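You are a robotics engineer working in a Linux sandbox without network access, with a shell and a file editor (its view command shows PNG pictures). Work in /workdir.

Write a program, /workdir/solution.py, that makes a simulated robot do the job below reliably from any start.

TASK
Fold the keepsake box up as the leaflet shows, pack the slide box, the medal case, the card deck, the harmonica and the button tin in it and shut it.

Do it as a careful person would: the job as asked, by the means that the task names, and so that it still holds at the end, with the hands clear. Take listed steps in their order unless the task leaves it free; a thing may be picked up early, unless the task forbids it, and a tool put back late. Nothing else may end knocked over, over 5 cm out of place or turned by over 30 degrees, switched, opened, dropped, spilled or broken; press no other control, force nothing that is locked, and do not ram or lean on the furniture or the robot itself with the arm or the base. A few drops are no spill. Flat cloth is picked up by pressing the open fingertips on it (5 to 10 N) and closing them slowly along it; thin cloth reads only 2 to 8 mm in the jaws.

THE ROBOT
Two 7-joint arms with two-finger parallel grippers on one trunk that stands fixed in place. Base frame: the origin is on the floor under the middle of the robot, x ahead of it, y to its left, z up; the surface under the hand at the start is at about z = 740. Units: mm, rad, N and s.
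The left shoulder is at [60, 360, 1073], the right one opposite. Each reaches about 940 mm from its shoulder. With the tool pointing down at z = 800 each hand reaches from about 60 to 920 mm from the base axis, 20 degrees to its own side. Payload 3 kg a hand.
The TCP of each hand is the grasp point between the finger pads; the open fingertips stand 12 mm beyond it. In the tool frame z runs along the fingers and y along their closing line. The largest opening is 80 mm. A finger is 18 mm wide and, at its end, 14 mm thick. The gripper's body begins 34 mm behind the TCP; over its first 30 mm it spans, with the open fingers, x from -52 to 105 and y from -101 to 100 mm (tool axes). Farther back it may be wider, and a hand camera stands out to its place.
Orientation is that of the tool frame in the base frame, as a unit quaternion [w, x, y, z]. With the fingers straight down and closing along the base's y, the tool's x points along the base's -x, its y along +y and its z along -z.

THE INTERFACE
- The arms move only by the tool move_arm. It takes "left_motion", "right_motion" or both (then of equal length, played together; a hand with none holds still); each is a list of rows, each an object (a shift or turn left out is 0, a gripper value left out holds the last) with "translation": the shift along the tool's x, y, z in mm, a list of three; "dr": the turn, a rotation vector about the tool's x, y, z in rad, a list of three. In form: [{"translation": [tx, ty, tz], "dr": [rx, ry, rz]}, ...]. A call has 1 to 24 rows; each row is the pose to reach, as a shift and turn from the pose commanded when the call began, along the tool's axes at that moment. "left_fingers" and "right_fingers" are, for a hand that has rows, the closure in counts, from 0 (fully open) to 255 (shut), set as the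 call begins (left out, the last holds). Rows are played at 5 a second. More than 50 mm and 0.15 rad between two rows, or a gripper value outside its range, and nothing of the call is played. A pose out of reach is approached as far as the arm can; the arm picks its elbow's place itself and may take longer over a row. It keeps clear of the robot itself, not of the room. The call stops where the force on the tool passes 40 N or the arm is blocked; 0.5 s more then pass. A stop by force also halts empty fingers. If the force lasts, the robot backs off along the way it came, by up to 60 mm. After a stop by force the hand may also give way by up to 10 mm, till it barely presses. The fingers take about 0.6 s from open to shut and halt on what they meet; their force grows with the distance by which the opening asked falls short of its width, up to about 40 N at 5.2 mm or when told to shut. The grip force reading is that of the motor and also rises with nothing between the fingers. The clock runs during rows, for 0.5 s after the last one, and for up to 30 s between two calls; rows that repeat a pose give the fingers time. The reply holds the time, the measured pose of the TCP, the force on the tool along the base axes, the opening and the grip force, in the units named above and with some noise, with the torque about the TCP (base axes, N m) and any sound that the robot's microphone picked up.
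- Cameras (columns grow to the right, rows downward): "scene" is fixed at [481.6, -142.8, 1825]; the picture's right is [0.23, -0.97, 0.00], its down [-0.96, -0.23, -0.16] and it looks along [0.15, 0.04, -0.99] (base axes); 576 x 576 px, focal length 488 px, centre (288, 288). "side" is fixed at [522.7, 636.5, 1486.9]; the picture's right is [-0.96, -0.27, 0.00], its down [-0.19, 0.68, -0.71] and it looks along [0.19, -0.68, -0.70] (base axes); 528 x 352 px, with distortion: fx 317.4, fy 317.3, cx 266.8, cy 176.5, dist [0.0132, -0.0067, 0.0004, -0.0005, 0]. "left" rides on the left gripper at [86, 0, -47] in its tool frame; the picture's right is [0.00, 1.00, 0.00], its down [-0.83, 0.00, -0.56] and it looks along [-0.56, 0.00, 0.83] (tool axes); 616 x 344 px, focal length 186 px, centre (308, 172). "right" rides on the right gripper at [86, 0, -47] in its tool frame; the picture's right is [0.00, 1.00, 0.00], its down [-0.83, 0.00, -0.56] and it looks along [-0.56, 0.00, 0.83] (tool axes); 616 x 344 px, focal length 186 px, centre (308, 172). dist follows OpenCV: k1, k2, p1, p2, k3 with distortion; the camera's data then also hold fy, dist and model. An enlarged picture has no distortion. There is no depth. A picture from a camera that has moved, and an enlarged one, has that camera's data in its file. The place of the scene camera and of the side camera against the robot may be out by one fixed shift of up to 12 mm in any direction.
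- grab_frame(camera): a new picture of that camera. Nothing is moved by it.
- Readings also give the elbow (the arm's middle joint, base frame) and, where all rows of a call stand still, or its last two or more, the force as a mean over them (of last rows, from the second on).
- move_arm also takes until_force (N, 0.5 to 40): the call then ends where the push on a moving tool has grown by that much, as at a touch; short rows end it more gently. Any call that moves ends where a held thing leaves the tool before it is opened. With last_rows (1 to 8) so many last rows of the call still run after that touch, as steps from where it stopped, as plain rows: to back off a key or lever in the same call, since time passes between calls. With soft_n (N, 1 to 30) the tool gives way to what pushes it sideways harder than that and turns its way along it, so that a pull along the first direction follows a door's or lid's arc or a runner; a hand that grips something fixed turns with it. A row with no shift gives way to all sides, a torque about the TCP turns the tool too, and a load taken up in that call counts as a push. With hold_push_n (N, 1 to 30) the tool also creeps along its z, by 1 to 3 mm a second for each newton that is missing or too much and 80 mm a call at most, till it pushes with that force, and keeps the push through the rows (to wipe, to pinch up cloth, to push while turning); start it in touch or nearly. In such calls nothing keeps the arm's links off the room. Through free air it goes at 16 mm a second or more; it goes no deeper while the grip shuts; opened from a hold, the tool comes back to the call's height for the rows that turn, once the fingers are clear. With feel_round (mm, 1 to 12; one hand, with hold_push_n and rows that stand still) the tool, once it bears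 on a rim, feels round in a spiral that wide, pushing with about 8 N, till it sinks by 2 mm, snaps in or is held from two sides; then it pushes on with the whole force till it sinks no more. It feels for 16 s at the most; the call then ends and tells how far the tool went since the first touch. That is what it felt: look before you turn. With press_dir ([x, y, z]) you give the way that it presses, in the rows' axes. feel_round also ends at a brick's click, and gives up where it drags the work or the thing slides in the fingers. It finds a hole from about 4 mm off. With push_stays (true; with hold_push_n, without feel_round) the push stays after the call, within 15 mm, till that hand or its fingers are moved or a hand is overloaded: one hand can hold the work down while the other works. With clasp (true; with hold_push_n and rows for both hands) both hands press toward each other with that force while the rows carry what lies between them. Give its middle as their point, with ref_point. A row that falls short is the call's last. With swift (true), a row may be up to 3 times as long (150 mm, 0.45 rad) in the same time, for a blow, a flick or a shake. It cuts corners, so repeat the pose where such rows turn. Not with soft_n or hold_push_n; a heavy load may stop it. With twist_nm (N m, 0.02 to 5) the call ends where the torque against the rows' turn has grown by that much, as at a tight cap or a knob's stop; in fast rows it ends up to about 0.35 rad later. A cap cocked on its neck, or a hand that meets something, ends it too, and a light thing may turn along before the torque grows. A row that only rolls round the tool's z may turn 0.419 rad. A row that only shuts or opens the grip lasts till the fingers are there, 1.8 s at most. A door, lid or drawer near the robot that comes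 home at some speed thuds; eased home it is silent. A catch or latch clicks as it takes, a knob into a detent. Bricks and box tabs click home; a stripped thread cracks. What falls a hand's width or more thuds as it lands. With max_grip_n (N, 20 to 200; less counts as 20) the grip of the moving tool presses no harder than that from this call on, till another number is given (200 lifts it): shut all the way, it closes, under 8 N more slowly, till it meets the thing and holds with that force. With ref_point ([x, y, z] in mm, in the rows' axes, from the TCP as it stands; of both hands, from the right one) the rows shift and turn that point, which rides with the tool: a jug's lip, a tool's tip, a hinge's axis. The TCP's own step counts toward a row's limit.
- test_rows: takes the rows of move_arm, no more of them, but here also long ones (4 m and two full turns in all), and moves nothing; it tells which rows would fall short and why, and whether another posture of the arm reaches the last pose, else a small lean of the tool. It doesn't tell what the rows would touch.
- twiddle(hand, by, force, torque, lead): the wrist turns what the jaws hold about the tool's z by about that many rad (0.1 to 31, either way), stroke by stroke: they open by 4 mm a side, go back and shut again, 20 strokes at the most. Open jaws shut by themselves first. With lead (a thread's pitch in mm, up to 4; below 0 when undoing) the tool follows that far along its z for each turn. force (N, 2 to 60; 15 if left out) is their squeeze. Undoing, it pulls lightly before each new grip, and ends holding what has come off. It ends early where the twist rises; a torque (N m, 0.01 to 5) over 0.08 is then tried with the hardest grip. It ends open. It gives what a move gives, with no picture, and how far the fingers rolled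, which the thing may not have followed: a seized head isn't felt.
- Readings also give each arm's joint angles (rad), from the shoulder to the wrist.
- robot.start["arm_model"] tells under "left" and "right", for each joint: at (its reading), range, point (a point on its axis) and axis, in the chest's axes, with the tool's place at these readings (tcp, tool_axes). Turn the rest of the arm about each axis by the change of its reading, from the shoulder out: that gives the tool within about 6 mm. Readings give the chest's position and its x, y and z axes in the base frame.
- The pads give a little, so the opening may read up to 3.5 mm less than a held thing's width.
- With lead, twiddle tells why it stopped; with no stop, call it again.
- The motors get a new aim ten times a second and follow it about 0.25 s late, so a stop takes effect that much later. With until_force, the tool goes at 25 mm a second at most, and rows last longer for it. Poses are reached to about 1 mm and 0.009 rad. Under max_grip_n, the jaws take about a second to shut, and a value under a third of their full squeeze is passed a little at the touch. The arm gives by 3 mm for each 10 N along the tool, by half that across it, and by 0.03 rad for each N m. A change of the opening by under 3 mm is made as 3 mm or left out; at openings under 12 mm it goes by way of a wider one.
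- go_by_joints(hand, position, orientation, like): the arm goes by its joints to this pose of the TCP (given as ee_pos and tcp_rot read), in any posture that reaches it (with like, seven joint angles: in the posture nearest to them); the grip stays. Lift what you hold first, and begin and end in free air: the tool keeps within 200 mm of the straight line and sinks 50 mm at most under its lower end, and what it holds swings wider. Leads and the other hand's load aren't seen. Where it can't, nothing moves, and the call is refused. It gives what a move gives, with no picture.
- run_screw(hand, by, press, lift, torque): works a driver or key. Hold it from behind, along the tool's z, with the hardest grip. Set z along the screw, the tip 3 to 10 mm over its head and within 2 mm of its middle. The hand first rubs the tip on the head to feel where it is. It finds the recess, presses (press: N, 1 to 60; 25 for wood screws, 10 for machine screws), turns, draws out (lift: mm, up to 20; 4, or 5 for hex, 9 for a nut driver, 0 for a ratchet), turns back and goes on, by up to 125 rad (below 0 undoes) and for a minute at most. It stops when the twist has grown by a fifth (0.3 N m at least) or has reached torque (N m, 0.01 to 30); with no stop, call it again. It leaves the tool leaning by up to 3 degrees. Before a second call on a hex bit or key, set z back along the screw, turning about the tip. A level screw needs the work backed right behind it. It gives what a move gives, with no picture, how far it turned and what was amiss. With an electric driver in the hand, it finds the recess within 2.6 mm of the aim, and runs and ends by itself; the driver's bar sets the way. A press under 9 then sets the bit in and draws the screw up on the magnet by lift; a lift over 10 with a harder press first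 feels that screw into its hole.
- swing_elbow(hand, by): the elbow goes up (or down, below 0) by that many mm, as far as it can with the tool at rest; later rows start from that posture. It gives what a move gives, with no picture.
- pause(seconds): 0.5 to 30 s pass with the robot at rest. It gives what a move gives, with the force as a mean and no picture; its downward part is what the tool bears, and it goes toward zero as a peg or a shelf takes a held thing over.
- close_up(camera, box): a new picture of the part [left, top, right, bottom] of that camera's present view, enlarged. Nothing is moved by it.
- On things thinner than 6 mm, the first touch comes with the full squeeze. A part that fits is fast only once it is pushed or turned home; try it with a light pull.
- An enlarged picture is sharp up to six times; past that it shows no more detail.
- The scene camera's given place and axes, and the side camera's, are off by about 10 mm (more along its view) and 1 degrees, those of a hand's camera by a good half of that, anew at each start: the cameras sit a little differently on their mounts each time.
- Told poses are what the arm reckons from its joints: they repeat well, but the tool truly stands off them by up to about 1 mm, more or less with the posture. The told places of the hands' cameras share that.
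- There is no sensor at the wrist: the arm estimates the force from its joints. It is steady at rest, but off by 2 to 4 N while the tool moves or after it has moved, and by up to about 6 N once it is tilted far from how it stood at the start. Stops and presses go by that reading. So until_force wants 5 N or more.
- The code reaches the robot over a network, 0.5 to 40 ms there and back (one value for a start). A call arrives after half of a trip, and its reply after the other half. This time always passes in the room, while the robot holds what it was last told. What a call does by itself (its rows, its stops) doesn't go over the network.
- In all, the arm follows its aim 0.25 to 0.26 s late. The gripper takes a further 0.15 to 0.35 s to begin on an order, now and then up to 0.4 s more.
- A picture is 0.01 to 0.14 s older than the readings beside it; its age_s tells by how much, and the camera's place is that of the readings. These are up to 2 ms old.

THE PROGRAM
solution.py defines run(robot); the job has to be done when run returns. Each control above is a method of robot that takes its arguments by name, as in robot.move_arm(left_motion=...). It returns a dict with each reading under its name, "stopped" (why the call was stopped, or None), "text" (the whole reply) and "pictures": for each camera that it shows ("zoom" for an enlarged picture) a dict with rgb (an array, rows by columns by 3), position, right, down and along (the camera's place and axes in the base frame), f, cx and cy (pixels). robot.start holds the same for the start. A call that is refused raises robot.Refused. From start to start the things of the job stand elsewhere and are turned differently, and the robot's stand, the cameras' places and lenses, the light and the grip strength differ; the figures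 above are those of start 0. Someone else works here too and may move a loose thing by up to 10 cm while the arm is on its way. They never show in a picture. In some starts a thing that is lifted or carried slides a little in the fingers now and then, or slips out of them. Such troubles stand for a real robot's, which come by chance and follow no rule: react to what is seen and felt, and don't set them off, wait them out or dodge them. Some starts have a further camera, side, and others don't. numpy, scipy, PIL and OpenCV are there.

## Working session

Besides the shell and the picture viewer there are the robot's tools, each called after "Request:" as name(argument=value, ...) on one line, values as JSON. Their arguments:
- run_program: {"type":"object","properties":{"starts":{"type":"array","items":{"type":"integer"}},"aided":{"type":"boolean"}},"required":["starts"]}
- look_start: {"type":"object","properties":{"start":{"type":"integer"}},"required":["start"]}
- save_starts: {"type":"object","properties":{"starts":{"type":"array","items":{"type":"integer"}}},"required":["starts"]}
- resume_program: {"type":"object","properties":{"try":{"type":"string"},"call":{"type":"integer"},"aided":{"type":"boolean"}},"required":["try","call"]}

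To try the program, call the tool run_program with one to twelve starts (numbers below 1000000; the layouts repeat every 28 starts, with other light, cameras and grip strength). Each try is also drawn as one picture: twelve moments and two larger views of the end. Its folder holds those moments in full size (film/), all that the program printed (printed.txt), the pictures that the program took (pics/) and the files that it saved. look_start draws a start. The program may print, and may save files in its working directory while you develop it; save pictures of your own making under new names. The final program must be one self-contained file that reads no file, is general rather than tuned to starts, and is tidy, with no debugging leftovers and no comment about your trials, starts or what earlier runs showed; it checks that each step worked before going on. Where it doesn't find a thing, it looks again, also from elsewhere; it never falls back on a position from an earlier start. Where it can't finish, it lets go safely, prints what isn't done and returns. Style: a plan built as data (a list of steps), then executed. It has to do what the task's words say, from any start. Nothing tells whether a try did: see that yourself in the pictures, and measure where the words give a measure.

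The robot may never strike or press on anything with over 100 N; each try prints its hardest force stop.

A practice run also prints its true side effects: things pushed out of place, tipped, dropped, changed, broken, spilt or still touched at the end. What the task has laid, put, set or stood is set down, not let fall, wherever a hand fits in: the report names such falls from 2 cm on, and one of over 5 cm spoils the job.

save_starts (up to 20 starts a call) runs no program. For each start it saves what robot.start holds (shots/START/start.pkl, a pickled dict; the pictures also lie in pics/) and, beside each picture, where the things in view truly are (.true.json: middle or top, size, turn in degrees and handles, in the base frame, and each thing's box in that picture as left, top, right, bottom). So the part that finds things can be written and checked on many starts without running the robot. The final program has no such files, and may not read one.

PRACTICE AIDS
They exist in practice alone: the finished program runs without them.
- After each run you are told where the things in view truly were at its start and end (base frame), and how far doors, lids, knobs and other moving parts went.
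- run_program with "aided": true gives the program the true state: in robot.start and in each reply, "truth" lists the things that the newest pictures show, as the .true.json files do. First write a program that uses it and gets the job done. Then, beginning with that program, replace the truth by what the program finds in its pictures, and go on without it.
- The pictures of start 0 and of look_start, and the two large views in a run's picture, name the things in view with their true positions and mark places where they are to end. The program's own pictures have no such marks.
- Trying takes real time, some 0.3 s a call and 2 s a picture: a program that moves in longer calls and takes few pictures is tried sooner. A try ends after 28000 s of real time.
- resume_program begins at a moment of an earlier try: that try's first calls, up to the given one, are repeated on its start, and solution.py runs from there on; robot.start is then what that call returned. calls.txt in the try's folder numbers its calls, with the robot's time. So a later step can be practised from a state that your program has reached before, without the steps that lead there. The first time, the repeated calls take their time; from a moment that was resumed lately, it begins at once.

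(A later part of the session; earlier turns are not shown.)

```bash
cd /workdir && cat src/f_job.py
```

```text
# ----------------------------------------------------------------------------------- the job

GOOD_FIT = 0.6      # this share of the blank's silhouette has to fit the picture
GRID = np.stack(np.meshgrid(np.arange(380.0, 1000, 5), np.arange(-760.0, 760, 5), indexing='ij'), axis=-1)


class Bench:
    """Seeing what lies on the table, and moving it about."""

    def __init__(self, robot):
        self.arms = Arms(robot)
        self.cameras = {hand: Camera() for hand in HANDS}
        self.gain = {}                  # of each gripper, in N for each mm that it falls short
        self.blank = Blank()
        self.work = Blank()             # where the blank is to lie while it is folded
        self.bare = np.zeros(GRID.shape[:2], bool)
        self.edge = None                # the x of the table's front edge
        self.places = {}                # of the keepsakes: x, y and yaw
        self.packed = set()
        self.held = None                # the hand and the keepsake in it
        self.holder = None              # the hand that presses the blank down

    def view(self, hand):
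        picture = self.arms.picture(hand)
        load = ()
        if self.held and self.held[0] == hand:
            load = (THINGS[self.held[1]].body((0, 0, 0), -TABLE - 9 - TIP, 8) - [0, 0, 4]) * [1, 1, -1]
        return View(picture, self.cameras[hand], self.arms.flip, self.arms.pose(hand), self.arms.gap(hand), load)

    def overviews(self, x=500.0, y=250.0, height=320.0):
        for hand in HANDS:
            self.arms.travel(hand, (np.array([x, y * SIDE[hand], TABLE + height]), DOWN), gap=0)
        return [self.view(hand) for hand in HANDS]

    # ---- the blank

    def find_blank(self):
        for spot in ((500, 250, 320), (580, 300, 290), (450, 220, 340)):
            state, share = search_blank(self.overviews(*spot), self.blank.state)
            if share > 0.2:
                break
        else:
            raise GiveUp('the blank is not to be seen')
        if abs(state[2]) > 90 and not self.places:
            self.arms.mirror()
            self.cameras = {hand: self.cameras[OTHER[hand]] for hand in HANDS}
            state[1:3] = -state[1], wrap(180 - state[2])
        self.blank.state = state

    def tune_camera(self, hand):
        """Work out how the hand's camera sits, from high and low looks at the flat blank, and how hard it grips."""
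        camera = self.cameras[hand]
        for _ in range(3):
            self.arms.take_turn(hand)
            views, squeezes = [], []
            for yaw, x, y, height in ((0, -20, -110, 230), (75, 0, -90, 150), (90, -90, -30, 85), (0, -50, 110, 110),
                                      (-75, 0, 100, 150), (-90, -90, -30, 85)):
                spot = self.blank.point(x, 70 + (100 + y) * SIDE[hand], height)
                self.arms.travel(hand, (self.within_reach(hand, spot), rz(yaw * SIDE[hand]) @ DOWN), gap=0, height=85)
                views.append(self.view(hand))
                squeezes.append(self.arms.read(hand, 'finger_force'))
            self.gain[hand] = float(np.clip(np.median(squeezes) / 8.2, 2, 5))
            state, _ = coarse_pose(views, self.blank.state, 16, 3)
            for view in views:
                view.balance(state)
            for _ in range(3):
                state, share = fine_fit(views, state, pose_doubt(), camera)
            if share > 0.8:
                self.blank.state = state
                return
            camera.mount = np.zeros(6)
            self.find_blank()
        raise GiveUp(f'the pictures of the {hand} camera do not agree')

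    def measure(self, views, spans=None):
        """Fit the blank to the views; spans gives the hinges that have moved, each with its possible range."""
        spans = spans or {}
        doubt = pose_doubt(2.5, 0.8) + np.where(self.blank.state != 0, 2.0, 0.0)
        doubt[[INDEX[hinge] for hinge in spans]] = 12.0
        fits = []
        for step in (0, 8, 40):
            state = self.blank.state
            if step:
                state, _ = coarse_pose(views, state, step, 2 if step < 10 else 4)
            trials = [state]
            for hinge, span in spans.items():
                trials = [bent for trial in trials
                          for bent in coarse_angles(views, trial, hinge, *span)[:3 if len(trials) == 1 else 1]]
            fits += [(*fine_fit(views, trial, doubt), 0.05 * rank) for rank, trial in enumerate(trials)]
            state, share, _ = max(fits, key=lambda fit: fit[1] - fit[2])
            if share > 0.88:
                break
        if share > GOOD_FIT:
            self.blank.state = state
        return share > GOOD_FIT

    def look(self, hand, poses, spans=None, gap=None):
        """Measure the blank from the poses that poses() gives for it, and end at the last of them."""
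        for attempt in range(5):
            before = self.blank.state.copy()
            views = []
            for point, rotation in poses():
                self.arms.travel(hand, (self.within_reach(hand, point), rotation), gap, height=80)
                views.append(self.view(hand))
            if self.measure(views, spans):
                change = abs(self.blank.state - before)
                if max(change[:2]) < 15 and change[2] < 4:
                    return
            else:
                self.look_again(hand, spans, attempt)
        raise GiveUp('the blank is lost from sight')

    def look_again(self, hand, spans, attempt):
        """Look for the blank from higher up."""
        spot = self.blank.point(-80, 160 if hand == 'left' else 0, max(220, self.blank.height + 40) + 30 * attempt)
        self.arms.travel(hand, (self.within_reach(hand, spot), DOWN))
        views = [self.view(hand)]
        if not self.measure(views, spans):
            state, share = search_blank(views, self.blank.state)
            if share > 0.3:
                self.blank.state = state

    def hover(self, x, y, height, yaw=0.0):
        """The pose with the fingertips at this point of the blank's frame, pointing down."""
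        return tip_pose(self.blank.point(x, y, height), self.blank.axes @ rz(yaw) @ DOWN)

    def off_place(self):
        """How far the blank is from its work place."""
        return max(np.linalg.norm(self.blank.point(0, y) - self.work.point(0, y)) for y in (-100, 250))

    def drag(self, hand, handle, thickness, leeway):
        """Draw the blank to its work place by a wall; handle() gives the hand's pose astride that wall."""
        arms, blank = self.arms, self.blank
        for _ in range(5):
            if self.off_place() < leeway:
                return
            self.clear_way()
            arms.take_turn(hand)
            self.look(hand, lambda: [raised(handle(), 80)], gap=36)
            if self.off_place() < leeway or any(self.in_the_way(*item) for item in self.places.items()):
                continue
            p, r = handle()
            arms.move(hand, [(p - 40 * r[:, 2], r)])
            if not arms.touch(hand, (p, r), 9):
                arms.grip(hand, 0, rows=6, max_grip_n=20)
                if abs(arms.gap(hand) - thickness) < 3:
                    blank.state[:3] = self.work.state[:3]
                    arms.move(hand, [handle()], step=12, swing=2)
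                arms.grip(hand, 36, max_grip_n=200)
            arms.shift(hand, -40 * arms.aim[hand][1][:, 2])
            self.look(hand, lambda: [raised(handle(), 80)])
        raise GiveUp('the blank cannot be drawn to where the hands reach it')

    def settle(self, leeway=12.0):
        """Bring the blank back to its work place by the near side wall."""
        hand = self.hand_for(self.blank.point(-100, 0))

        def handle():
            crease = Crease(self.blank, 'near side', hand)
            out, height = 38 * unit(crease.angle)
            return crease.point(out, HALF_CARD + height), crease.tilted(crease.angle - 90)

        self.drag(hand, handle, 3.5, leeway)

    def hold_down(self, hand, y, x=0.0, z=3.0, lean=15, force=25):
        """Keep the blank down at a point with the shut fingers of one hand, which leans away from the other."""
        def pose(height):
            rotation = self.blank.axes @ rx(-lean * SIDE[hand]) @ rz(-90 * SIDE[hand]) @ DOWN
            return tip_pose(self.blank.point(x, y, height), rotation, x=HALF_FINGER)

        self.arms.take_turn(hand)
        self.look(hand, lambda: [pose(115)], gap=0)
        self.arms.move(hand, [pose(z + 12), pose(z + 3)])
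        self.holder = hand
        self.arms.bear(hand, self.arms.force(hand) + force * UP)

    def release(self):
        if self.holder:
            hand, self.holder = self.holder, None
            self.arms.rise(hand, 110)

    # ---- the keepsakes

    def survey(self):
        """Find the table's edge, its bare parts and the keepsakes, and choose the work place."""
        for spot in ((540, 300, 300), (650, 400, 260), (560, 220, 220)):
            views = self.overviews(*spot)
            for view in views:
                pixels, seen = view.project(np.insert(GRID, 2, TABLE, axis=-1))
                self.bare |= seen & (view.sample(view.table, pixels) > 0.9)
            self.edge = float(GRID[np.argmax(self.bare.sum(axis=1) > 30), 0, 0])
            for name in THINGS:
                if name not in self.places:
                    self.sight(name, views, self.on_table)
            if len(self.places) == len(THINGS):
                return self.choose_work_place()
        raise GiveUp('not found: ' + ', '.join(name for name in THINGS if name not in self.places))

    def choose_work_place(self):
        self.work.state[:2] = max(600.0, self.edge + 85), -30.0

    def on_table(self, point):
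        return self.edge < point[0] < 1050 and abs(point[1]) < 720

    def floor_at(self, point):
        """How high over the table a keepsake lies there."""
        x, y, _ = self.blank.local(np.array([*point[:2], TABLE]))
        under = [THINGS[name].height for name in self.packed
                 if np.linalg.norm(THINGS[name].footprint(self.places[name]) - point[:2], axis=1).min() < 10]
        return 3.0 + max(under, default=0) if abs(x) < 100 and -105 < y < 360 else 0.0

    def sight(self, name, views, allowed, floor=0.0):
        """Note where the views show the keepsake; False if they do not."""
        best = 0.0
        for view in views:
            pose, fit = find_thing(view, name, self.blank.state, self.edge, allowed, floor)
            if fit > 0.4 and fit - np.linalg.norm(pose[:2] - view.origin[:2]) / 2000 > best:
                best = fit - np.linalg.norm(pose[:2] - view.origin[:2]) / 2000
                self.places[name] = pose
        if best and THINGS[name].is_round:
            spot = self.places[name][:2]
            yaw = max(range(-90, 91, 30), key=lambda yaw: min(self.finger_room(name, [*spot, yaw]), 10) - abs(yaw) / 100)
            self.places[name] = np.append(spot, yaw)
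        return best > 0

    def seek(self, name):
        """Look for a keepsake that is not where it was."""
        last = self.places[name]
        hand = self.hand_for(last)
        spots = [(last[0] - 60, np.clip(last[1], -420, 420), 200), (540, 300 * SIDE[hand], 300),
                 (*self.blank.point(-70, 0)[:2], 220), (640, 400 * SIDE[hand], 260), (540, -150 * SIDE[hand], 300)]
        self.arms.take_turn(hand)
        for x, y, height in spots:
            self.arms.travel(hand, (self.within_reach(hand, (max(x, 450), y, TABLE + height), 740), DOWN), gap=0)
            if self.sight(name, [self.view(hand)], self.on_table):
                return
        raise GiveUp(f'the {name} is lost from sight')

    @staticmethod
    def hand_for(point):
        return 'left' if point[1] > 40 else 'right'

    @staticmethod
    def within_reach(hand, point, most=REACH - 10):
        way = np.array(point[:2]) - SHOULDER[hand][:2]
        return np.append(SHOULDER[hand][:2] + way * min(1.0, most / np.linalg.norm(way)), point[2])

    def room_round(self, points, name):
        """The least distance, in plan, from the points to any standing card or any other keepsake on the same level."""
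        card = faces(self.blank.state)[1]
        others = [THINGS[other].footprint(place) for other, place in self.places.items()
                  if other != name and (other not in self.packed or self.floor_at(self.places[name]) < 10)]
        things = np.concatenate([card[card[:, 2] > TABLE + 12, :2], *others])
        return np.linalg.norm(points[:, None] - things, axis=2).min()

    def finger_room(self, name, place):
        """How much the open fingers have to spare beside the keepsake."""
        across = (THINGS[name].width / 2 + 14) * unit(place[2] + 90)
        return self.room_round(place[:2] + np.outer([-1, 1], across), name) - 11

    def in_the_way(self, name, place):
        """Whether the blank, on its way to the work place, or the hands there would meet the keepsake."""
        if name in self.packed:
            return False
        points = THINGS[name].footprint(place)
        now, goal = self.blank.state[:3], self.work.state[:3]
        gaps = [distance_to_blank(points, now + (goal - now) * part) for part in np.linspace(0, 1, 9)]
        by_handle = np.linalg.norm(points - self.blank.point(-160, 0)[:2], axis=1).min() < 35
        return gaps[-1] < 30 or min(gaps) < min(12, gaps[0] - 3) or by_handle

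    def spare_place(self, hand, name):
        """A place on the table for the keepsake that is near, out of the way and not by an end of the table."""
        table = np.zeros(self.bare.shape, np.uint8)
        cv2.drawContours(table, cv2.findContours(np.uint8(self.bare), cv2.RETR_EXTERNAL, cv2.CHAIN_APPROX_NONE)[0], -1, 1, -1)
        low, high = GRID[0, np.flatnonzero(table.sum(axis=0) > 20)[[0, -1]], 1]
        thing = THINGS[name]
        table = cv2.erode(table, np.ones((int(thing.length + 30) // 5 | 1, int(thing.width + 30) // 5 | 1)))
        options = []
        for spot in GRID[::3, ::3][table[::3, ::3] > 0]:
            if not 380 < reach(hand, spot) < 745 or spot[1] * SIDE[hand] > 600:
                continue
            place = np.append(spot, 0.0)
            points = THINGS[name].footprint(place)
            gap = min(distance_to_blank(points, self.work.state), distance_to_blank(points, self.blank.state) + 15)
            room = self.room_round(points, name) if gap > 36 else 0
            if room > 25:
                by_end = 115 - min(spot[1] - low, high - spot[1])
                cramped = np.maximum(0, [by_end, 60 - gap, 45 - room]) @ [20, 5, 5]
                options.append((np.linalg.norm(spot - self.places[name][:2]) + cramped, place))
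        for _, place in sorted(options, key=lambda option: option[0]):
            if not self.in_the_way(name, place):
                return place
        raise GiveUp(f'there is no room to put the {name} aside')

    def clear_way(self):
        """Put aside the keepsakes that lie where the blank is to be folded."""
        for name in THINGS:
            for _ in range(4):
                if not self.in_the_way(name, self.places[name]):
                    break
                hand = self.approach(name)
                place = self.spare_place(hand, name)
                if self.take(hand, name):
                    self.put_down(hand, name, place, clearance=28)

    def grasp_pose(self, hand, name, place, floor):
        yaw = wrap(place[2], 180)
        if abs(yaw) > 80:
            yaw = wrap(yaw + 90 * SIDE[hand], 180) - 90 * SIDE[hand]
        return tip_pose([place[0], place[1], TABLE + floor + 9], rz(yaw) @ DOWN)

    def approach(self, name):
        """Bring a hand over the keepsake, ready to take it, and return that hand."""
        arms = self.arms
        for attempt in range(10):
            place = self.places[name]
            hand, floor = self.hand_for(place), self.floor_at(place)
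            arms.take_turn(hand)
            far = reach(hand, place) > REACH
            if far:
                pose = self.within_reach(hand, (*place[:2], TABLE + 120), 750), rz(heading(place - SHOULDER[hand])) @ DOWN
            else:
                pose = raised(self.grasp_pose(hand, name, place, floor), 90)
            arms.travel(hand, pose, gap=min(80, THINGS[name].width + 18))
            if not self.sight(name, [self.view(hand)], lambda spot: np.linalg.norm(spot - place[:2]) < 130, floor):
                self.seek(name)
                continue
            change, place = self.places[name] - place, self.places[name]
            if far and reach(hand, place) > REACH:
                self.slide(hand, name, self.nearer_spot(hand, name))
            elif not far and np.linalg.norm(change[:2]) < 15 and abs(wrap(change[2], 180)) < 10:
                if self.finger_room(name, place) > 0 or attempt > 5:
                    return hand
                self.slide(hand, name, self.freer_spot(name))
        raise GiveUp(f'the {name} cannot be reached')

    def nearer_spot(self, hand, name):
        """Where a keepsake can be slid to, so that the hand reaches it."""
        place = self.places[name]

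        def option(swerve):
            ways = place[:2] - np.outer(np.arange(5, 260, 5), unit(heading(place - SHOULDER[hand]) + swerve))
            path = ways[:np.argmax([reach(hand, way) < REACH - 25 for way in ways]) + 1]
            room = min(self.room_round(path, name), distance_to_blank(path, self.blank.state) + 30)
            return min(room, THINGS[name].radius + 30) - abs(swerve) / 10, path[-1]

        return max(map(option, range(-45, 46, 15)), key=lambda option: option[0])[1]

    def freer_spot(self, name):
        """Where a keepsake can be slid to, so that the fingers fit beside it."""
        def merit(shift):
            place = self.places[name] + [*shift, 0]
            room = min(self.finger_room(name, place), self.room_round(THINGS[name].footprint(place), name), 12)
            return room - np.linalg.norm(shift) / 20 - 50 * (place[0] < self.edge + 40)

        shifts = [length * unit(angle) for length in (14, 28) for angle in range(0, 360, 30)]
        return self.places[name][:2] + max(shifts, key=merit)

    def slide(self, hand, name, end):
        """Slide a keepsake to end with a fingertip on its top."""
        arms, place = self.arms, self.places[name]
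        lean = np.clip((reach(hand, place) - 770) / 3.3, 8, 35)
        rotation = rz(heading(place - SHOULDER[hand])) @ ry(-lean) @ DOWN
        pose = tip_pose([*place[:2], TABLE + self.floor_at(place) + THINGS[name].height], rotation, x=HALF_FINGER)
        arms.move(hand, [(pose[0] + 80 * UP + 30 * arms.inward(hand), rotation), raised(pose, 40), raised(pose, 15),
                         raised(pose, 3)], gap=0)
        arms.bear(hand, arms.force(hand) + 12 * UP, steps=5)
        arms.shift(hand, np.append(end - place[:2], 0), step=8)
        arms.rise(hand, 60)
        self.places[name] = np.append(end, place[2])

    def holds(self, hand, name):
        return any(abs(self.arms.gap(hand) - stance.width + 1) < 5 for stance in THINGS[name].stances)

    def take(self, hand, name):
        """Grip the keepsake that the hand hovers over; False if that failed."""
        arms, place = self.arms, self.places[name]
        pose = self.grasp_pose(hand, name, place, self.floor_at(place))
        if abs(wrap(heading(pose[1][:, 0]) - heading(arms.aim[hand][1][:, 0]))) > 90:
            pose = pose[0], rz(180) @ pose[1]
        arms.move(hand, [raised(pose, 50), raised(pose, 22)])
        if arms.touch(hand, pose, 9):
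            arms.shift(hand, 3 * UP)
        arms.grip(hand, 0, rows=6, max_grip_n=20)
        if self.holds(hand, name):
            self.held = hand, name
            return True
        arms.grip(hand, min(80, arms.gap(hand) + 15), max_grip_n=200)
        arms.rise(hand, 70)
        return False

    def lower(self, hand, name, pose):
        """Set the held keepsake down at pose and let go; False if it came to rest on something else."""
        arms = self.arms
        arms.touch(hand, raised(pose, -1), 7)
        if arms.pose(hand)[0][2] > pose[0][2] + 12:
            arms.shift(hand, 8 * UP)
            return False
        arms.grip(hand, arms.gap(hand) + 7.5, max_grip_n=200)
        self.held = None
        arms.move(hand, [raised(pose, 25), raised(pose, 100)], step=25)
        return True

    def put_down(self, hand, name, place, clearance):
        """Carry the held keepsake to a place on the table."""
        pose = self.grasp_pose(hand, name, place, 0.0)
        self.arms.travel(hand, raised(pose, clearance), height=clearance + 9 + TIP)
        if not self.holds(hand, name):
            self.held = None
            self.seek(name)
        elif self.lower(hand, name, pose):
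            self.places[name] = place
            if not self.sight(name, [self.view(hand)], lambda spot: np.linalg.norm(spot - place[:2]) < 100):
                self.seek(name)
        else:
            raise Stopped(f'the {name} does not come down on the table')
```

```bash
cd /workdir && cat src/g_fold.py
```

```text
# The roll of the inner wall: y and z of the inner fingertip's edge, the hand's lean and its gap.
ROLL = ((-150, 70, 36, 45), (-122, 58, 36, 45), (-99, 57, 36, 45), (-85, 61, 36, 45), (-72.5, 64, 36, 45),
        (-68, 53, 27, 46), (-68.5, 43.5, 19, 42.5), (-72, 34.5, 11, 37.5), (-76, 26, 3, 33))

# The tucking in of the flap: the angles of the lid and the flap that the fingers are set for.
TUCK = ((73, 15), (73, 35), (73, 55), (73, 75), (73, 92), (74, 112), (78, 110), (81, 106), (83, 101))


def along_front(angle):
    """The direction, as (y, z), of a front panel that has been raised by angle."""
    return unit(180 - angle)


class Job(Bench):
    """The steps of the leaflet, and the packing."""

    def raise_panel(self, name, aim, least):
        """Fold a panel up till it stays at about aim, and at least at least."""
        hand = self.hand_for(self.blank.point(*PANELS[name].hinge))

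        def poses():
            crease = Crease(self.blank, name, hand)
            return [crease.above(-170, 82), crease.above(-5, 72)]

        goal, swept = aim / SET, None
        for _ in range(14):
            self.arms.take_turn(hand)
            self.look(hand, poses, {name: (-4, 124)}, gap=80)
            crease = Crease(self.blank, name, hand)
            if crease.angle > least:
                return
            if swept == goal:
                goal = min(goal + (aim - crease.angle) / SET, 178)
            if name != 'near side' and self.off_place() > (25 if reach(hand, crease.origin) < REACH - 15 else 12):
                self.settle()
                swept = None
                continue
            pinch = Pinch(self.arms, hand, crease, self.gain[hand])
            try:
                swept = pinch.sweep(goal) if crease.length * unit(crease.angle)[1] > 23 else pinch.climb()
            except Stopped:
                swept = None
            pinch.leave()
        raise GiveUp(f'the {name} does not stay up')

    def crease_sides(self):
        """Press both side walls far over, so that they stay upright."""
        self.settle(leeway=20)
        self.hold_down('left', 240)
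        for name in ('far side', 'near side'):
            def poses():
                crease = Crease(self.blank, name, 'right')
                return [crease.above(-150, 90), crease.above(0, 85)]

            ears = [name.replace('side', end + ' ear') for end in ('front', 'back')]
            self.look('right', poses, {name: (40, 124)}, gap=0)
            for goal in (160, 164, 168):
                if self.blank[name] < 90:
                    self.press_over('right', Crease(self.blank, name, 'right'), goal)
                    self.blank[ears[0]] = self.blank[ears[1]] = -42
                    self.look('right', poses, {name: (40, 124), ears[1]: (-56, 4)})
            if self.blank[name] < 84:
                raise GiveUp(f'the {name} leans out')
        self.release()

    def press_over(self, hand, crease, goal, most=31):
        """Push a standing wall inward with shut fingers, then press on its edge till it is at goal."""
        arms = self.arms

        def pose(angle, radius, off=0.0):
            out, height = radius * unit(angle) + (HALF_CARD + off) * unit(angle - 90)
            return crease.pose(crease.point(out, HALF_CARD + height), 0, 0)

        start = pose(crease.angle, 43, 11)
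        arms.move(hand, [raised(start, 45), start])
        zero = arms.force(hand)
        arms.move(hand, [pose(90, 43), pose(105, 43), pose(120, 46), pose(130, 52), pose(135, 56)], step=8)
        for _ in range(14):
            height = arms.pose(hand)[0][2] - TIP - TABLE - 2.8
            angle = 180 - np.degrees(np.arcsin(np.clip(height / crease.length, 0, 1)))
            if angle > goal:
                break
            shift = arms.trim(hand, zero + most * UP, 3.5)
            lead = (crease.point(crease.length * unit(angle + 3)[0] + FINGER - 5, 0) - arms.pose(hand)[0]) @ crease.out
            arms.move(hand, [(arms.aim[hand][0] + shift + (np.clip(lead, -3, 3) - shift @ crease.out) * crease.out,
                              crease.level)] * 3)
        arms.pause(4)
        arms.move(hand, [pose(150, 47), pose(135, 43), pose(120, 43), pose(105, 43), pose(90, 43, 3)], step=6)
        arms.rise(hand, 45)

    def fold_ears(self, end, aim):
        """Swing the two ears of one end in, while the other hand keeps the blank down."""
        hand, sign = ('left', 1) if end == 'back' else ('right', -1)
        self.settle(leeway=20)
        self.hold_down(OTHER[hand], -185 if end == 'back' else 220)
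        for side, across in (('far', 1), ('near', -1)):
            name = f'{side} {end} ear'

            def pose(angle, off=0.0):
                rotation = self.blank.axes @ rx(-20 * sign) @ DOWN
                along, normal = unit(angle - 90), unit(angle)
                spot = (42 if angle > 0 else 30) * along - (HALF_CARD + off) * normal
                spot[0] -= HALF_FINGER * np.clip(5 * normal[0], -1, 1)
                if angle < 0:
                    spot[0] = 59.8 * along[0] - HALF_CARD - HALF_FINGER - off
                point = self.blank.point(across * (101.6 - spot[0]), sign * (103.2 - spot[1]), 20)
                return tip_pose(point, rotation, y=-sign * FINGER)

            def poses():
                return [self.hover(across * 90, sign * 110, 110)]

            for attempt in range(4):
                self.look(hand, poses, {name: (-56, 100)}, gap=0)
                if self.blank[name] > 45:
                    break
                if attempt == 3:
                    raise GiveUp(f'the {name} does not stay in')
                first = min(self.blank[name] - 6, -10)
                self.arms.move(hand, [raised(pose(first, 6), 60), pose(first, 6)])
                goal = aim / SET
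                path = (first / 2, 1, 10, 20, 30, 45, 60, 75, 90, 105, 120, 135, goal)
                self.arms.move(hand, [pose(angle) for angle in path], step=7)
                self.arms.pause(4)
                self.arms.move(hand, [pose(angle) for angle in (130, 110, 90, 75)], step=8)
                self.arms.rise(hand, 60)
                self.blank[name], self.blank[f'{side} side'] = aim, 89
            self.blank[name] = aim
        self.arms.park(hand)
        self.release()

    def look_at_front(self, spans):
        self.arms.straighten('right')
        self.look('right', lambda: [self.hover(0, -240, 100), self.hover(0, -140, 130)], spans, gap=56)

    def raise_front(self):
        """Lift the front wall, with the standing inner wall as its handle."""
        arms, blank = self.arms, self.blank
        self.settle(leeway=20)
        self.hold_down('left', 220)
        for _ in range(4):
            self.look_at_front({'front wall': (-2, 94), 'wall top': (10, 110)})
            low = blank['front wall']
            if low > 33:
                return

            def pose(angle, out=0.0):
                handle = 75 + angle / 3
                y, z = [-106.5, HALF_CARD] + 51.1 * along_front(angle) + (36.5 + out) * along_front(handle)
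                return blank.point(0, y, z), blank.axes @ rx(90 - handle) @ DOWN

            arms.move('right', [raised(pose(low, 45), 30), pose(low, 45), pose(low)])
            arms.grip('right', 0, rows=6, max_grip_n=20)
            if 1 < arms.gap('right') < 6:
                arms.move('right', [pose(angle) for angle in np.linspace(low, 88, 8)], step=4)
                arms.pause(4)
                arms.move('right', [pose(75), pose(62)], step=5)
                blank['front wall'], blank['wall top'] = 46, 43
            arms.grip('right', 44, max_grip_n=200)
            arms.rise('right', 60)
        raise GiveUp('the front wall does not stay up')

    def jaws(self, y, z, lean, gap):
        """The pose with the right hand astride the front wall, its inner fingertip's edge at (y, z)."""
        return tip_pose(self.blank.point(0, y, z), self.blank.axes @ rx(lean) @ DOWN, y=gap / 2)

    def roll_inner_wall(self):
        """Stand the front wall up with the outer finger, and roll the inner wall down with the inner one."""
        if not self.holder:
            self.hold_down('left', 220)
        self.arms.travel('right', self.jaws(-172, 80, 36, 45), gap=45, height=135)
        for y, z, lean, gap in ROLL:
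            self.arms.move('right', [self.jaws(y, z, lean, gap)], gap, step=6, swing=3.5)
        self.release()

    def seat_tabs(self):
        """Pinch the double wall and rock the hand, which works the tabs into their slots, then press them home."""
        arms, blank = self.arms, self.blank
        clicks = arms.clicks

        def pinch(lean):
            return blank.point(0, -103.2, 26), blank.axes @ rx(lean) @ DOWN

        arms.move('right', [self.jaws(-78, 14, -12, 35)], gap=35, step=8, swing=3.5)
        arms.move('right', [pinch(-12)] * 5, gap=0, step=3, max_grip_n=24)
        for _ in range(4):
            if arms.clicks == clicks:
                arms.move('right', [pinch(3), pinch(3), pinch(-12), pinch(-12)], swing=2)
        arms.grip('right', 32, max_grip_n=200)
        arms.move('right', [pinch(0)], swing=4)
        arms.bear('right', arms.force('right') + 26 * UP, limit=3)
        arms.pause(2)
        arms.move('right', [pinch(0)], step=4)
        arms.grip('right', 32 if arms.clicks > clicks else 80)
        arms.rise('right', 70)
        return arms.clicks > clicks

    def lock_front(self):
        """Roll the inner wall over the ears, and press its tabs into their slots."""
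        blank = self.blank
        for attempt in range(5):
            if attempt or not self.holder:
                self.look_at_front({'front wall': (30, 94), 'inner wall': (0, 110)})
            if blank['front wall'] < 82:
                self.roll_inner_wall()
            else:
                self.arms.travel('right', self.jaws(-70, 30, 0, 50), gap=50)
            blank['front wall'], blank['wall top'], blank['inner wall'] = 89, 70, 50
            if self.seat_tabs():
                blank['wall top'] = blank['inner wall'] = 90
                self.look_at_front({'front wall': (30, 94)})
                if blank['front wall'] > 82:
                    return
        raise GiveUp('the tabs of the front wall do not catch')

    # ---- packing

    def is_packed(self, name):
        corners = self.blank.local(THINGS[name].body(self.places[name]))
        return bool((abs(corners[:, :2]) < 104).all())

    def pack(self, name):
        """Lay a keepsake in its place in the box."""
        arms, blank = self.arms, self.blank
        x, y, yaw = THINGS[name].spot
        for _ in range(10):
            hand = self.approach(name)
            if not self.take(hand, name):
                continue

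            def pose(height=0.0, nudge=0.0):
                return self.hover(*([x, y] + nudge * unit(yaw)), 12 + height, -yaw * SIDE[hand])

            arms.shift(hand, 15 * UP, step=8)
            self.look(hand, lambda: [self.hover(0, 0, 72), pose(60)])
            if not self.holds(hand, name):
                self.held = None
                self.seek(name)
                continue
            for nudge in (0, 7, -7, 14, -14):
                arms.move(hand, [pose(arms.aim[hand][0][2] - pose()[0][2], nudge)])
                if self.lower(hand, name, pose(0, nudge)):
                    break
            else:
                raise Stopped(f'the {name} does not go down in the box')
            self.places[name] = np.append(blank.point(x, y)[:2], blank.yaw + yaw)
            if not self.sight(name, [self.view(hand)], lambda spot: self.floor_at(spot) > 0, 3.0):
                self.seek(name)
            if self.is_packed(name):
                self.packed.add(name)
                return
        raise GiveUp(f'the {name} is not in the box')

    # ---- the lid

    def lid_point(self, back, lid, length):
        """The point (y, z) that lies at length along the lid."""
        return [106.5, HALF_CARD] + 51.1 * unit(back) + length * unit(back + lid)

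    def look_at_lid(self, hand):
        self.arms.take_turn(hand)
        self.look(hand, lambda: [self.hover(-200, 160 + 100 * SIDE[hand], 260)],
                  {'back wall': (0, 90), 'lid': (0, 70)}, gap=50)

    def swing_lid(self, hand, goal, pull=0.0):
        """Take the flap and swing it to goal: the angles of the back wall, the lid and the hand.

        The arc is wider than the lid's by pull. Returns the hand's pose for any part of the way.
        """
        arms, blank = self.arms, self.blank
        first = np.array([blank['back wall'], blank['lid'], 0.0])
        first[2] = min(55, first.sum() + blank['flap'] - 75)

        def pose(part, out=0.0):
            back, lid, lean = first + (goal - first) * [part, min(1, 3.5 * part), part]
            y, z = self.lid_point(back, lid, 203.5 + pull * min(1, 30 * part)) + (30 + out) * unit(90 + lean)
            return blank.point(-30, y, z), blank.axes @ rx(lean) @ ry(-15) @ DOWN

        arms.move(hand, [pose(0, 70), pose(0)])
        arms.grip(hand, 0, rows=6, max_grip_n=20)
        if 1 < arms.gap(hand) < 7:
            blank['back wall'] = 28
            arms.move(hand, [pose(part) for part in np.linspace(0, 1, 31)[1:]], step=14)
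        if not 1 < arms.gap(hand) < 7:
            raise Stopped('the flap is not in the fingers')
        return pose

    def crease_back_wall(self):
        """Bend the back wall up, with the box held down and the lid taut, so that the lid's crease stays stiff."""
        arms, blank = self.arms, self.blank
        for _ in range(3):
            self.look_at_lid('left')
            if blank['back wall'] + blank['lid'] > 12:
                return
            blank['back wall'] = blank['lid'] = 0
            deck = self.places['card deck']
            x, y, _ = blank.local(np.append(deck[:2], TABLE))
            self.hold_down('right', y - 10, x, self.floor_at(deck), lean=8, force=22)
            self.look('left', lambda: [self.hover(-70, 330, 130)], gap=50)
            pose = self.swing_lid('left', (75, 0, 22), pull=4)
            arms.pause(4)
            arms.move('left', [pose(part) for part in np.linspace(0.9, 0.4, 6)], step=14)
            arms.grip('left', 50, max_grip_n=200)
            arms.move('left', [pose(0.4, 70)])
            self.release()
        raise GiveUp('the back wall does not stay up')

    def draw_box_along(self):
        """Draw the box by its front wall to where both hands reach the lid."""
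        self.work.state[:3] = max(620.0, self.edge + 85), -205.0, 0.0
        self.drag('right', lambda: self.hover(0, -103.2, 38), 9.5, 15)

    def backing(self, x, y, z, lean):
        """The left hand's pose for leaning its shut fingers on the box from behind."""
        return tip_pose(self.blank.point(x, y, z), self.blank.axes @ rx(-lean) @ rz(-90) @ DOWN, x=-HALF_FINGER)

    def raise_lid(self):
        """Stand the back wall and the lid up, and back them with the left hand."""
        arms, blank = self.arms, self.blank
        self.look_at_lid('right')
        pose = self.swing_lid('right', (88, 8, 50))
        self.holder = 'left'
        blank['back wall'], blank['lid'], blank['flap'] = 86, 6, 47
        arms.move('left', [self.backing(-65, 220, 130, 55)], gap=0)
        arms.move('left', [self.backing(-65, 120, 112, 55), self.backing(-65, 104, 112, 55)], step=12)
        arms.pause(2)
        arms.grip('right', 60, max_grip_n=200)
        arms.move('right', [pose(1, 55)], gap=80)
        self.look('right', lambda: [self.hover(-40, -90, 260)], {'lid': (-4, 36)})

    def straddle(self, lid, flap, back=45.0, gap=None, lean=None):
        """The right hand's pose and gap with one fingertip on the lid and the other on the flap."""
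        on_lid = self.lid_point(88, lid, 203 - back) + HALF_CARD * unit(lid - 2)
        on_flap = self.lid_point(88, lid, 203) + 22 * unit(88 + lid + flap) + HALF_CARD * unit(lid + flap - 2)
        gap = gap or float(np.linalg.norm(on_lid - on_flap))
        lean = heading(on_lid - on_flap) if lean is None else lean
        return tip_pose(self.blank.point(35, *on_lid), self.blank.axes @ rx(lean) @ DOWN, y=gap / 2), gap

    def lid_slope(self):
        """Look by how many degrees the lid stands open."""
        self.blank['back wall'], self.blank['flap'] = 88, 87
        self.look('right', lambda: [self.hover(-120, -95, 170)], {'lid': (56, 100), 'back wall': (36, 90)}, gap=80)
        if self.blank['back wall'] < 70:
            raise GiveUp('the back wall has not come up')
        return 180 - self.blank['back wall'] - self.blank['lid']

    def tuck_flap(self):
        """Bring the lid down and tuck its flap in behind the front wall, with the left hand as a stop for the box."""
        arms, blank = self.arms, self.blank
        if not self.holder:
            self.raise_lid()
        position, rotation = arms.aim['left']
        behind = blank.local(position + rotation @ [-HALF_FINGER, 0, TIP])[1] + 18
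        start = tip_pose(blank.point(35, behind, 237), blank.axes @ rx(-8) @ DOWN, y=40)
        arms.travel('right', raised(start, 60), height=325)
        if arms.touch('right', start, 9):
            raise Stopped('the fingers do not pass the top of the lid')
        arms.move('right', [self.straddle(lid, 105, 18 + lid / 5, 80, -8)[0] for lid in (8, 16, 24, 32)], step=12)
        arms.move('left', [self.backing(-65, 122, 112, 55), self.backing(30, 122, 40, 35),
                           self.backing(30, 109.3, 40, 35)], step=12)
        for _ in range(3):
            arms.move('right', [self.straddle(lid, 105, 25, 80, -10)[0] for lid in (40, 48, 56, 62, 68, 73)], step=12)
            for lid, flap in TUCK:
                pose, gap = self.straddle(lid, flap)
                arms.move('right', [pose] * 2, gap, step=10, swing=3.5)
            pose, gap = self.straddle(*TUCK[-1], gap=gap + 8)
            arms.move('right', [pose] * 3, gap)
            arms.rise('right', 110)
            blank['lid'] = 86
            if self.lid_slope() < 14:
                return
            arms.lift('right', 230)
        raise GiveUp('the flap does not go in')

    def press_lid(self):
        """Press the lid flush with the walls."""
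        arms = self.arms
        for _ in range(3):
            arms.travel('right', self.hover(0, -60, 85), gap=0, height=135)
            arms.touch('right', self.hover(0, -60, 53), 14)
            arms.pause(4)
            arms.rise('right', 60)
            if self.holder:
                self.holder = None
                arms.shift('left', self.blank.axes @ [0, 60, 0])
                arms.park('left')
            self.blank['lid'] = 92
            if self.lid_slope() < 3.5:
                return
        raise GiveUp('the lid does not stay shut')

    def let_go(self):
        """Put down what is held, open the fingers and take both hands clear, the one that holds the blank last."""
        arms = self.arms
        for hand in sorted(HANDS, key=lambda hand: hand == self.holder):
            try:
                if self.held and self.held[0] == hand and self.holds(hand, self.held[1]):
                    name = self.held[1]
                    self.put_down(hand, name, self.places[name], clearance=62)
                if arms.gap(hand) > 1:
                    arms.grip(hand, 80, max_grip_n=200)
                if hand != self.holder:
                    arms.lift(hand, self.blank.height + 50)
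                arms.park(hand)
            except (Stopped, GiveUp):
                continue
        self.held = self.holder = None

    def stand_clear(self):
        for hand in HANDS:
            self.arms.park(hand)


PLAN = [
    ('find the blank', Job.find_blank),
    ('tune the left camera', Job.tune_camera, 'left'),
    ('tune the right camera', Job.tune_camera, 'right'),
    ('find the keepsakes', Job.survey),
    ('make room', Job.clear_way),
    ('raise the near side wall', Job.raise_panel, 'near side', 73, 62),
    ('draw the blank into reach', Job.settle),
    ('raise the far side wall', Job.raise_panel, 'far side', 73, 62),
    ('crease the side walls upright', Job.crease_sides),
    ('fold the back ears in', Job.fold_ears, 'back', 88),
    ('fold the front ears in', Job.fold_ears, 'front', 85),
    ('crease the inner wall', Job.raise_panel, 'wall top', 66, 52),
    ('raise the front wall', Job.raise_front),
    ('roll the inner wall into its slots', Job.lock_front),
    ('raise the far wing', Job.raise_panel, 'far wing', 97, 91),
    ('raise the near wing', Job.raise_panel, 'near wing', 97, 91),
    ('raise the flap', Job.raise_panel, 'flap', 58, 48),
    *[(f'pack the {name}', Job.pack, name) for name in THINGS],
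    ('crease the back wall', Job.crease_back_wall),
    ('draw the box along', Job.draw_box_along),
    ('raise the back wall and the lid', Job.raise_lid),
    ('bring the lid down and tuck its flap in', Job.tuck_flap),
    ('press the lid shut', Job.press_lid),
    ('take the hands clear', Job.stand_clear),
]


def carry_out(job, action, arguments, tries=3):
    """Do one step; where a move of it is stopped, let go and begin it anew."""
    for _ in range(tries):
        try:
            return action(job, *arguments)
        except Stopped as stop:
            why = stop
            job.let_go()
    raise GiveUp(why)


def run(robot):
    job = Job(robot)
    for number, (_, action, *arguments) in enumerate(PLAN):
        try:
            carry_out(job, action, arguments)
        except (GiveUp, robot.Refused) as why:
            job.let_go()
            print(f'Gave up: {why}. Not done: ' + '; '.join(step[0] for step in PLAN[number:]))
            return
    print('The box is folded, packed and shut.')
```

```bash
cd /workdir && sed -n '1,400p' dev/wrap.py | head -150; cat dev/off.py | head -80
```

```text
# ======================================================================= development wrapper
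import pickle, time, base64, traceback
np.set_printoptions(precision=1, suppress=True, linewidth=200)
_LOG = open('log.txt', 'w')
_REC = open('rec.pkl', 'wb')
_G = {}
_ABBR = {'front wall': 'FW', 'wall top': 'WT', 'inner wall': 'IW', 'back wall': 'BW', 'lid': 'LID', 'flap': 'FL',
         'near side': 'NS', 'far side': 'FS', 'near front ear': 'nfe', 'far front ear': 'ffe', 'near back ear': 'nbe',
         'far back ear': 'fbe', 'near wing': 'NW', 'far wing': 'FWg'}


def _log(*a):
    p = _G['proxy']
    print(f"#{p.n} {p.t:.0f}s", *a, file=_LOG, flush=True)


def _rec(**k):
    pickle.dump(dict(k, n=_G['proxy'].n), _REC); _REC.flush()


class _Proxy:
    def __init__(s, robot, n):
        s.r, s.n, s.start, s.Refused, s.fresh, s.t = robot, n, robot.start, robot.Refused, {}, robot.start['time_s']
        s.take(robot.start)

    def take(s, r):
        s.t = r.get('time_s', s.t)
        if r.get('truth'):
            s.fresh = {t['name']: t for t in r['truth']}

    def __getattr__(s, name):
        f = getattr(s.r, name)

        def call(**kw):
            s.n += 1
            try:
                r = f(**kw)
            except s.Refused as e:
                _log('REFUSED', name, e); raise
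            s.take(r)
            extra = {k: v for k, v in r.items() if k not in s.start and k not in ('truth', 'text') and not any(w in k for w in ('allow', 'mean force', 'taken', 'stops so far', 'stopped in', 'still pressing'))}
            if name == 'move_arm':
                h = 'left' if 'left_motion' in kw else 'right'
                _rec(kind='move', hand=h, t=s.t, pos=r[h + '_ee_pos'], rot=r[h + '_tcp_rot'], F=r[h + '_contact_force'], gap=r[h + '_finger_gap'],
                     gf=r[h + '_finger_force'], q={x: r[x + '_joint angles'] for x in HANDS}, truth=_tstr(), stopped=r['stopped'],
                     opts={k: v for k, v in kw.items() if 'motion' not in k}, rows=len(kw[h + '_motion']))
            if name == 'go_by_joints':
                h = kw['hand']
                _rec(kind='move', hand=h, t=s.t, pos=r[h + '_ee_pos'], rot=r[h + '_tcp_rot'], F=r[h + '_contact_force'], gap=r[h + '_finger_gap'],
                     gf=r[h + '_finger_force'], q={x: r[x + '_joint angles'] for x in HANDS}, truth=_tstr(), stopped=r['stopped'], opts={'joints': 1}, rows=0)
            if r.get('stopped'):
                _log('  STOP', name, r['stopped'][:95], '|', _tstr())
            if extra:
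                _log('  extra', str(extra)[:260])
            return r
        return call


def _mirrored():
    return 'job' in _G and _G['job'].arms.flip[1, 1] < 0


def _true():
    f = _G['proxy'].fresh
    st = np.full(3 + len(HINGES), np.nan)
    m = _mirrored()
    if 'keepsake box' in f:
        t = f['keepsake box']
        st[:3] = t['centre'][0], t['centre'][1], t['yaw']
        if m:
            st[1:3] = -st[1], wrap(180 - st[2])
    for h in HINGES:
        n = h.replace('near', 'right' if m else 'left').replace('far', 'left' if m else 'right').replace('wing', 'lid wing').replace('flap', 'lid flap')
        if 'keepsake box ' + n in f:
            st[INDEX[h]] = f['keepsake box ' + n]['now']
    return st


def _true_thing(name):
    t = _G['proxy'].fresh.get(name)
    if not t:
        return np.full(3, np.nan)
    return np.array([t['centre'][0], t['centre'][1], t['yaw']]) * ([1, -1, -1] if _mirrored() else 1)


def _tstr():
    t = _true()
    tilt = _G['proxy'].fresh.get('keepsake box', {}).get('tilt', 0)
    return f"T {t[0]:.0f} {t[1]:.0f} {t[2]:.0f} " + (f'tilt{tilt} ' if tilt else '') + ' '.join(f'{_ABBR[h]}={t[INDEX[h]]:.0f}' for h in HINGES if abs(t[INDEX[h]]) > 0.9)


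def _cmp(state):
    t = _true()
    e = state - t
    return (f"at {state[0]:.0f} {state[1]:.0f} {state[2]:.1f} err {e[0]:.1f} {e[1]:.1f} {wrap(e[2]):.1f} | " +
            ' '.join(f'{_ABBR[h]}={state[INDEX[h]]:.0f}/{t[INDEX[h]]:.0f}' for h in HINGES if abs(t[INDEX[h]]) > 0.9 or abs(state[INDEX[h]]) > 0.9))


def _hook(cls, name, before=None, after=None):
    f = getattr(cls, name)

    def g(self, *a, **k):
        ctx = before(self, *a, **k) if before else None
        r = f(self, *a, **k)
        if after:
            x = after(self, ctx, r, *a, **k)
            if x is not None:
                return x
        return r
    setattr(cls, name, g)


def _view_after(self, ctx, r, picture, camera, flip, tool, gap, load=()):
    self.n = _G['proxy'].n
    _rec(kind='view', picture={k: v for k, v in picture.items() if k != 'rgb'}, mount=camera.mount.copy(), cast=camera.cast.copy(), flip=flip, tool=tool,
         gap=gap, load=load, true=_true(), things={n: _true_thing(n) for n in THINGS})


_hook(View, '__init__', after=_view_after)
_fine = fine_fit


def fine_fit(*a, **k):
    r = _fine(*a, **k)
    _G.setdefault('shares', []).append(round(r[1], 2))
    return r


def _measure_before(self, views, spans=None):
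    _G['shares'] = []
    return self.blank.state.copy(), time.process_time()


def _measure_after(self, ctx, ok, views, spans=None):
    _rec(kind='measure', views=[v.n for v in views], prior=ctx[0], spans=spans, state=self.blank.state.copy(), ok=ok, true=_true(), shares=_G['shares'])
    _log('  measure', 'ok' if ok else 'FAILED', _G['shares'], f'{time.process_time() - ctx[1]:.1f}s', _cmp(self.blank.state))
    if CHEAT:
        t = _true()
        e = abs(self.blank.state - t)
        bad = e > np.r_[4, 6, 2, np.full(len(HINGES), 9)]
        if bad.any() or not ok:
            _log('  CHEAT', [(['x', 'y', 'yaw'] + HINGES)[i] for i in np.flatnonzero(bad)])
            self.blank.state = np.where(bad, t, self.blank.state)
            return True


_hook(Bench, 'measure', _measure_before, _measure_after)

"""offline helpers: from off import *"""
import sys,glob,pickle,json,os
import numpy as np,cv2
from PIL import Image
np.set_printoptions(precision=1,suppress=True,linewidth=200)
exec(''.join(open(f).read() for f in sorted(glob.glob('/workdir/src/[a-z]_*.py'))))
class Run:
    def __init__(s,name):
        s.d=glob.glob(f'/workdir/runs/{name}')[0] if glob.glob(f'/workdir/runs/{name}') else glob.glob(f'/workdir/runs/{name}*')[0]
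        s.r=[]
        with open(s.d+'/rec.pkl','rb') as f:
            while True:
                try: s.r.append(pickle.load(f))
                except EOFError: break
        s.vr={r['n']:r for r in s.r if r['kind']=='view'}
        files=sorted((f for f in glob.glob(s.d+'/pics/*.json') if f.endswith(('left.json','right.json'))),key=lambda f:int(os.path.basename(f).split('_')[0]))
        files=[(f,json.load(open(f))) for f in files]
        s.file={}
        for n,r in s.vr.items():
            for i,(f,j) in enumerate(files):
                if np.abs(np.array(j['position'])-r['picture']['position']).max()<0.12 and np.abs(np.array(j['along'])-r['picture']['along']).max()<2e-3:
                    s.file[n]=f[:-5]+'.png'; files=files[i+1:]; break
    def of(s,kind): return [r for r in s.r if r['kind']==kind]
    def rgb(s,n): return np.array(Image.open(s.file[n]).convert('RGB'))
    def view(s,n,cam=None):
        r=s.vr[n]
        if cam is None:
            cam=Camera(); cam.mount=r['mount'].copy(); cam.cast=r['cast'].copy()
        v=View(dict(r['picture'],rgb=s.rgb(n)),cam,r['flip'],r['tool'],r['gap'],r['load']); v.rgb=s.rgb(n); v.n=n; v.rec=r
        return v
    def moves(s,a,b):
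        for r in s.of('move'):
            if a<=r['n']<=b:
                print(f"#{r['n']} {r['hand'][0]} rows{r['rows']}",np.array(r['pos'])-[0,0,740],'F',np.array(r['F']),f"g{r['gap']:.1f} gf{r['gf']:.0f}",{k.replace('_fingers',''):(round(80*(1-v/255),1) if 'fingers' in k else v) for k,v in r['opts'].items() if k!='press_dir'},r['truth'],'STOP' if r['stopped'] else '')
def overlay(v,state,k=2,things=()):
    im=cv2.resize(v.rgb,None,fx=k,fy=k,interpolation=cv2.INTER_CUBIC)
    if state is not None:
        px,seen=v.project(faces(state)[1])
        for part in RIM_PARTS:
            if seen[part].all(): cv2.polylines(im,[np.int32(((px[part]+.5)*k-.5)*16)],True,(0,0,255),1,cv2.LINE_AA,4)
        e=v.outline(state,5)
        if e:
            m=e.misfit(unfold(state)); p,_=v.project(place(unfold(state),e.points,e.panels))
            for q,nn,mm,f in zip(p,e.normals,m,e.found):
                cv2.circle(im,tuple(np.int32((q+nn*mm+.5)*k)),2,(0,255,0) if f and abs(mm)<1.2 else (255,0,0) if f else (255,0,255),-1)
    for name,pose,floor in things:
        cv2.polylines(im,[np.int32(cv2.convexHull(np.float32(v.project(THINGS[name].body(pose,floor))[0]))*k+k/2)],True,(255,0,255),1)
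    cv2.putText(im,str(v.n),(5,20),0,.7,(255,255,0),2)
    return im
def sheet(ims,cols=2,out='/workdir/tmp/m.png'):
    ims=list(ims)
    while len(ims)%cols: ims.append(np.zeros_like(ims[0]))
    Image.fromarray(np.vstack([np.hstack(ims[i:i+cols]) for i in range(0,len(ims),cols)])).save(out)
```

```bash
cd /workdir && awk -F'[# ]' '$2>=770 && $2<=815' runs/090_start1/log.txt | cut -c1-260
```

```text
#781 1043s  < sweep 165.2 T 627 -30 1 NS=90 nbe=87 FS=91 fbe=87 FWg=98
#789 1050s   measure ok [0.76, 0.7, 0.66, 0.74] 0.5s at 628 -32 1.3 err -0.3 -1.6 0.3 | FW=89/nan WT=90/nan IW=90/nan NS=91/90 nfe=85/nan nbe=88/87 FS=92/91 ffe=84/nan fbe=87/87 FWg=100/98
#789 1050s STEP 15 raise the near wing (real 1455)
#795 1056s   measure ok [0.89, 0.69] 0.2s at 626 -31 1.0 err -1.6 -0.8 -0.0 | FW=89/nan WT=90/nan IW=90/nan NS=92/90 nfe=85/nan nbe=88/87 NW=4/-0 FS=92/91 ffe=84/nan fbe=87/87 FWg=98/98
#795 1056s  > climb
#808 1072s  < climb T 497 -54 -33 NS=90 nbe=87 FS=91 fbe=86 FWg=97
#811 1074s   extra {'heard': 'thud'}
#812 1076s   extra {'heard': 'thud'}
```

```bash
cd /workdir && awk -F'[# ]' '$2>=285 && $2<=325' runs/090_start0/log.txt | cut -c1-300
```

```text
#291 345s  < sweep 124 T 584 -31 -2 NS=69 FS=69
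#299 352s   measure ok [0.93] 0.1s at 585 -36 -1.9 err 0.8 -4.5 0.1 | NS=68/69 FS=70/69
#299 352s STEP 8 crease the side walls upright (real 483)
#299 352s  > hold_down left 240
#304 360s   measure ok [0.91] 0.0s at 584 -34 -2.0 err 0.3 -1.9 -0.0 | NS=70/69 FS=71/69
#309 364s   STOP move_arm stopped in row 1 (left hand): the force on the tool passed its limit at 86 N (the readings are  | T 473 -21 -30 FL=1 NS=68 NW=1 FS=68 FWg=1
#309 364s  > let_go
#312 369s  < let_go T 473 -21 -30 FL=1 NW=1
#312 369s  > hold_down left 240
#315 373s   measure ok [0.04, 0.66, 0.66] 0.2s at 473 -22 -30.4 err 0.3 -1.3 -0.4 | FL=0/1 NS=68/68 NW=0/1 FS=72/68 FWg=0/1
#318 376s   measure ok [0.61, 0.63, 0.63] 0.1s at 472 -24 -29.9 err -0.8 -2.9 0.1 | FL=0/1 NS=67/68 NW=0/1 FS=70/68 FWg=0/1
#324 381s  < hold_down T 473 -21 -30 FL=1 NS=68 NW=1 FS=68 FWg=1
```

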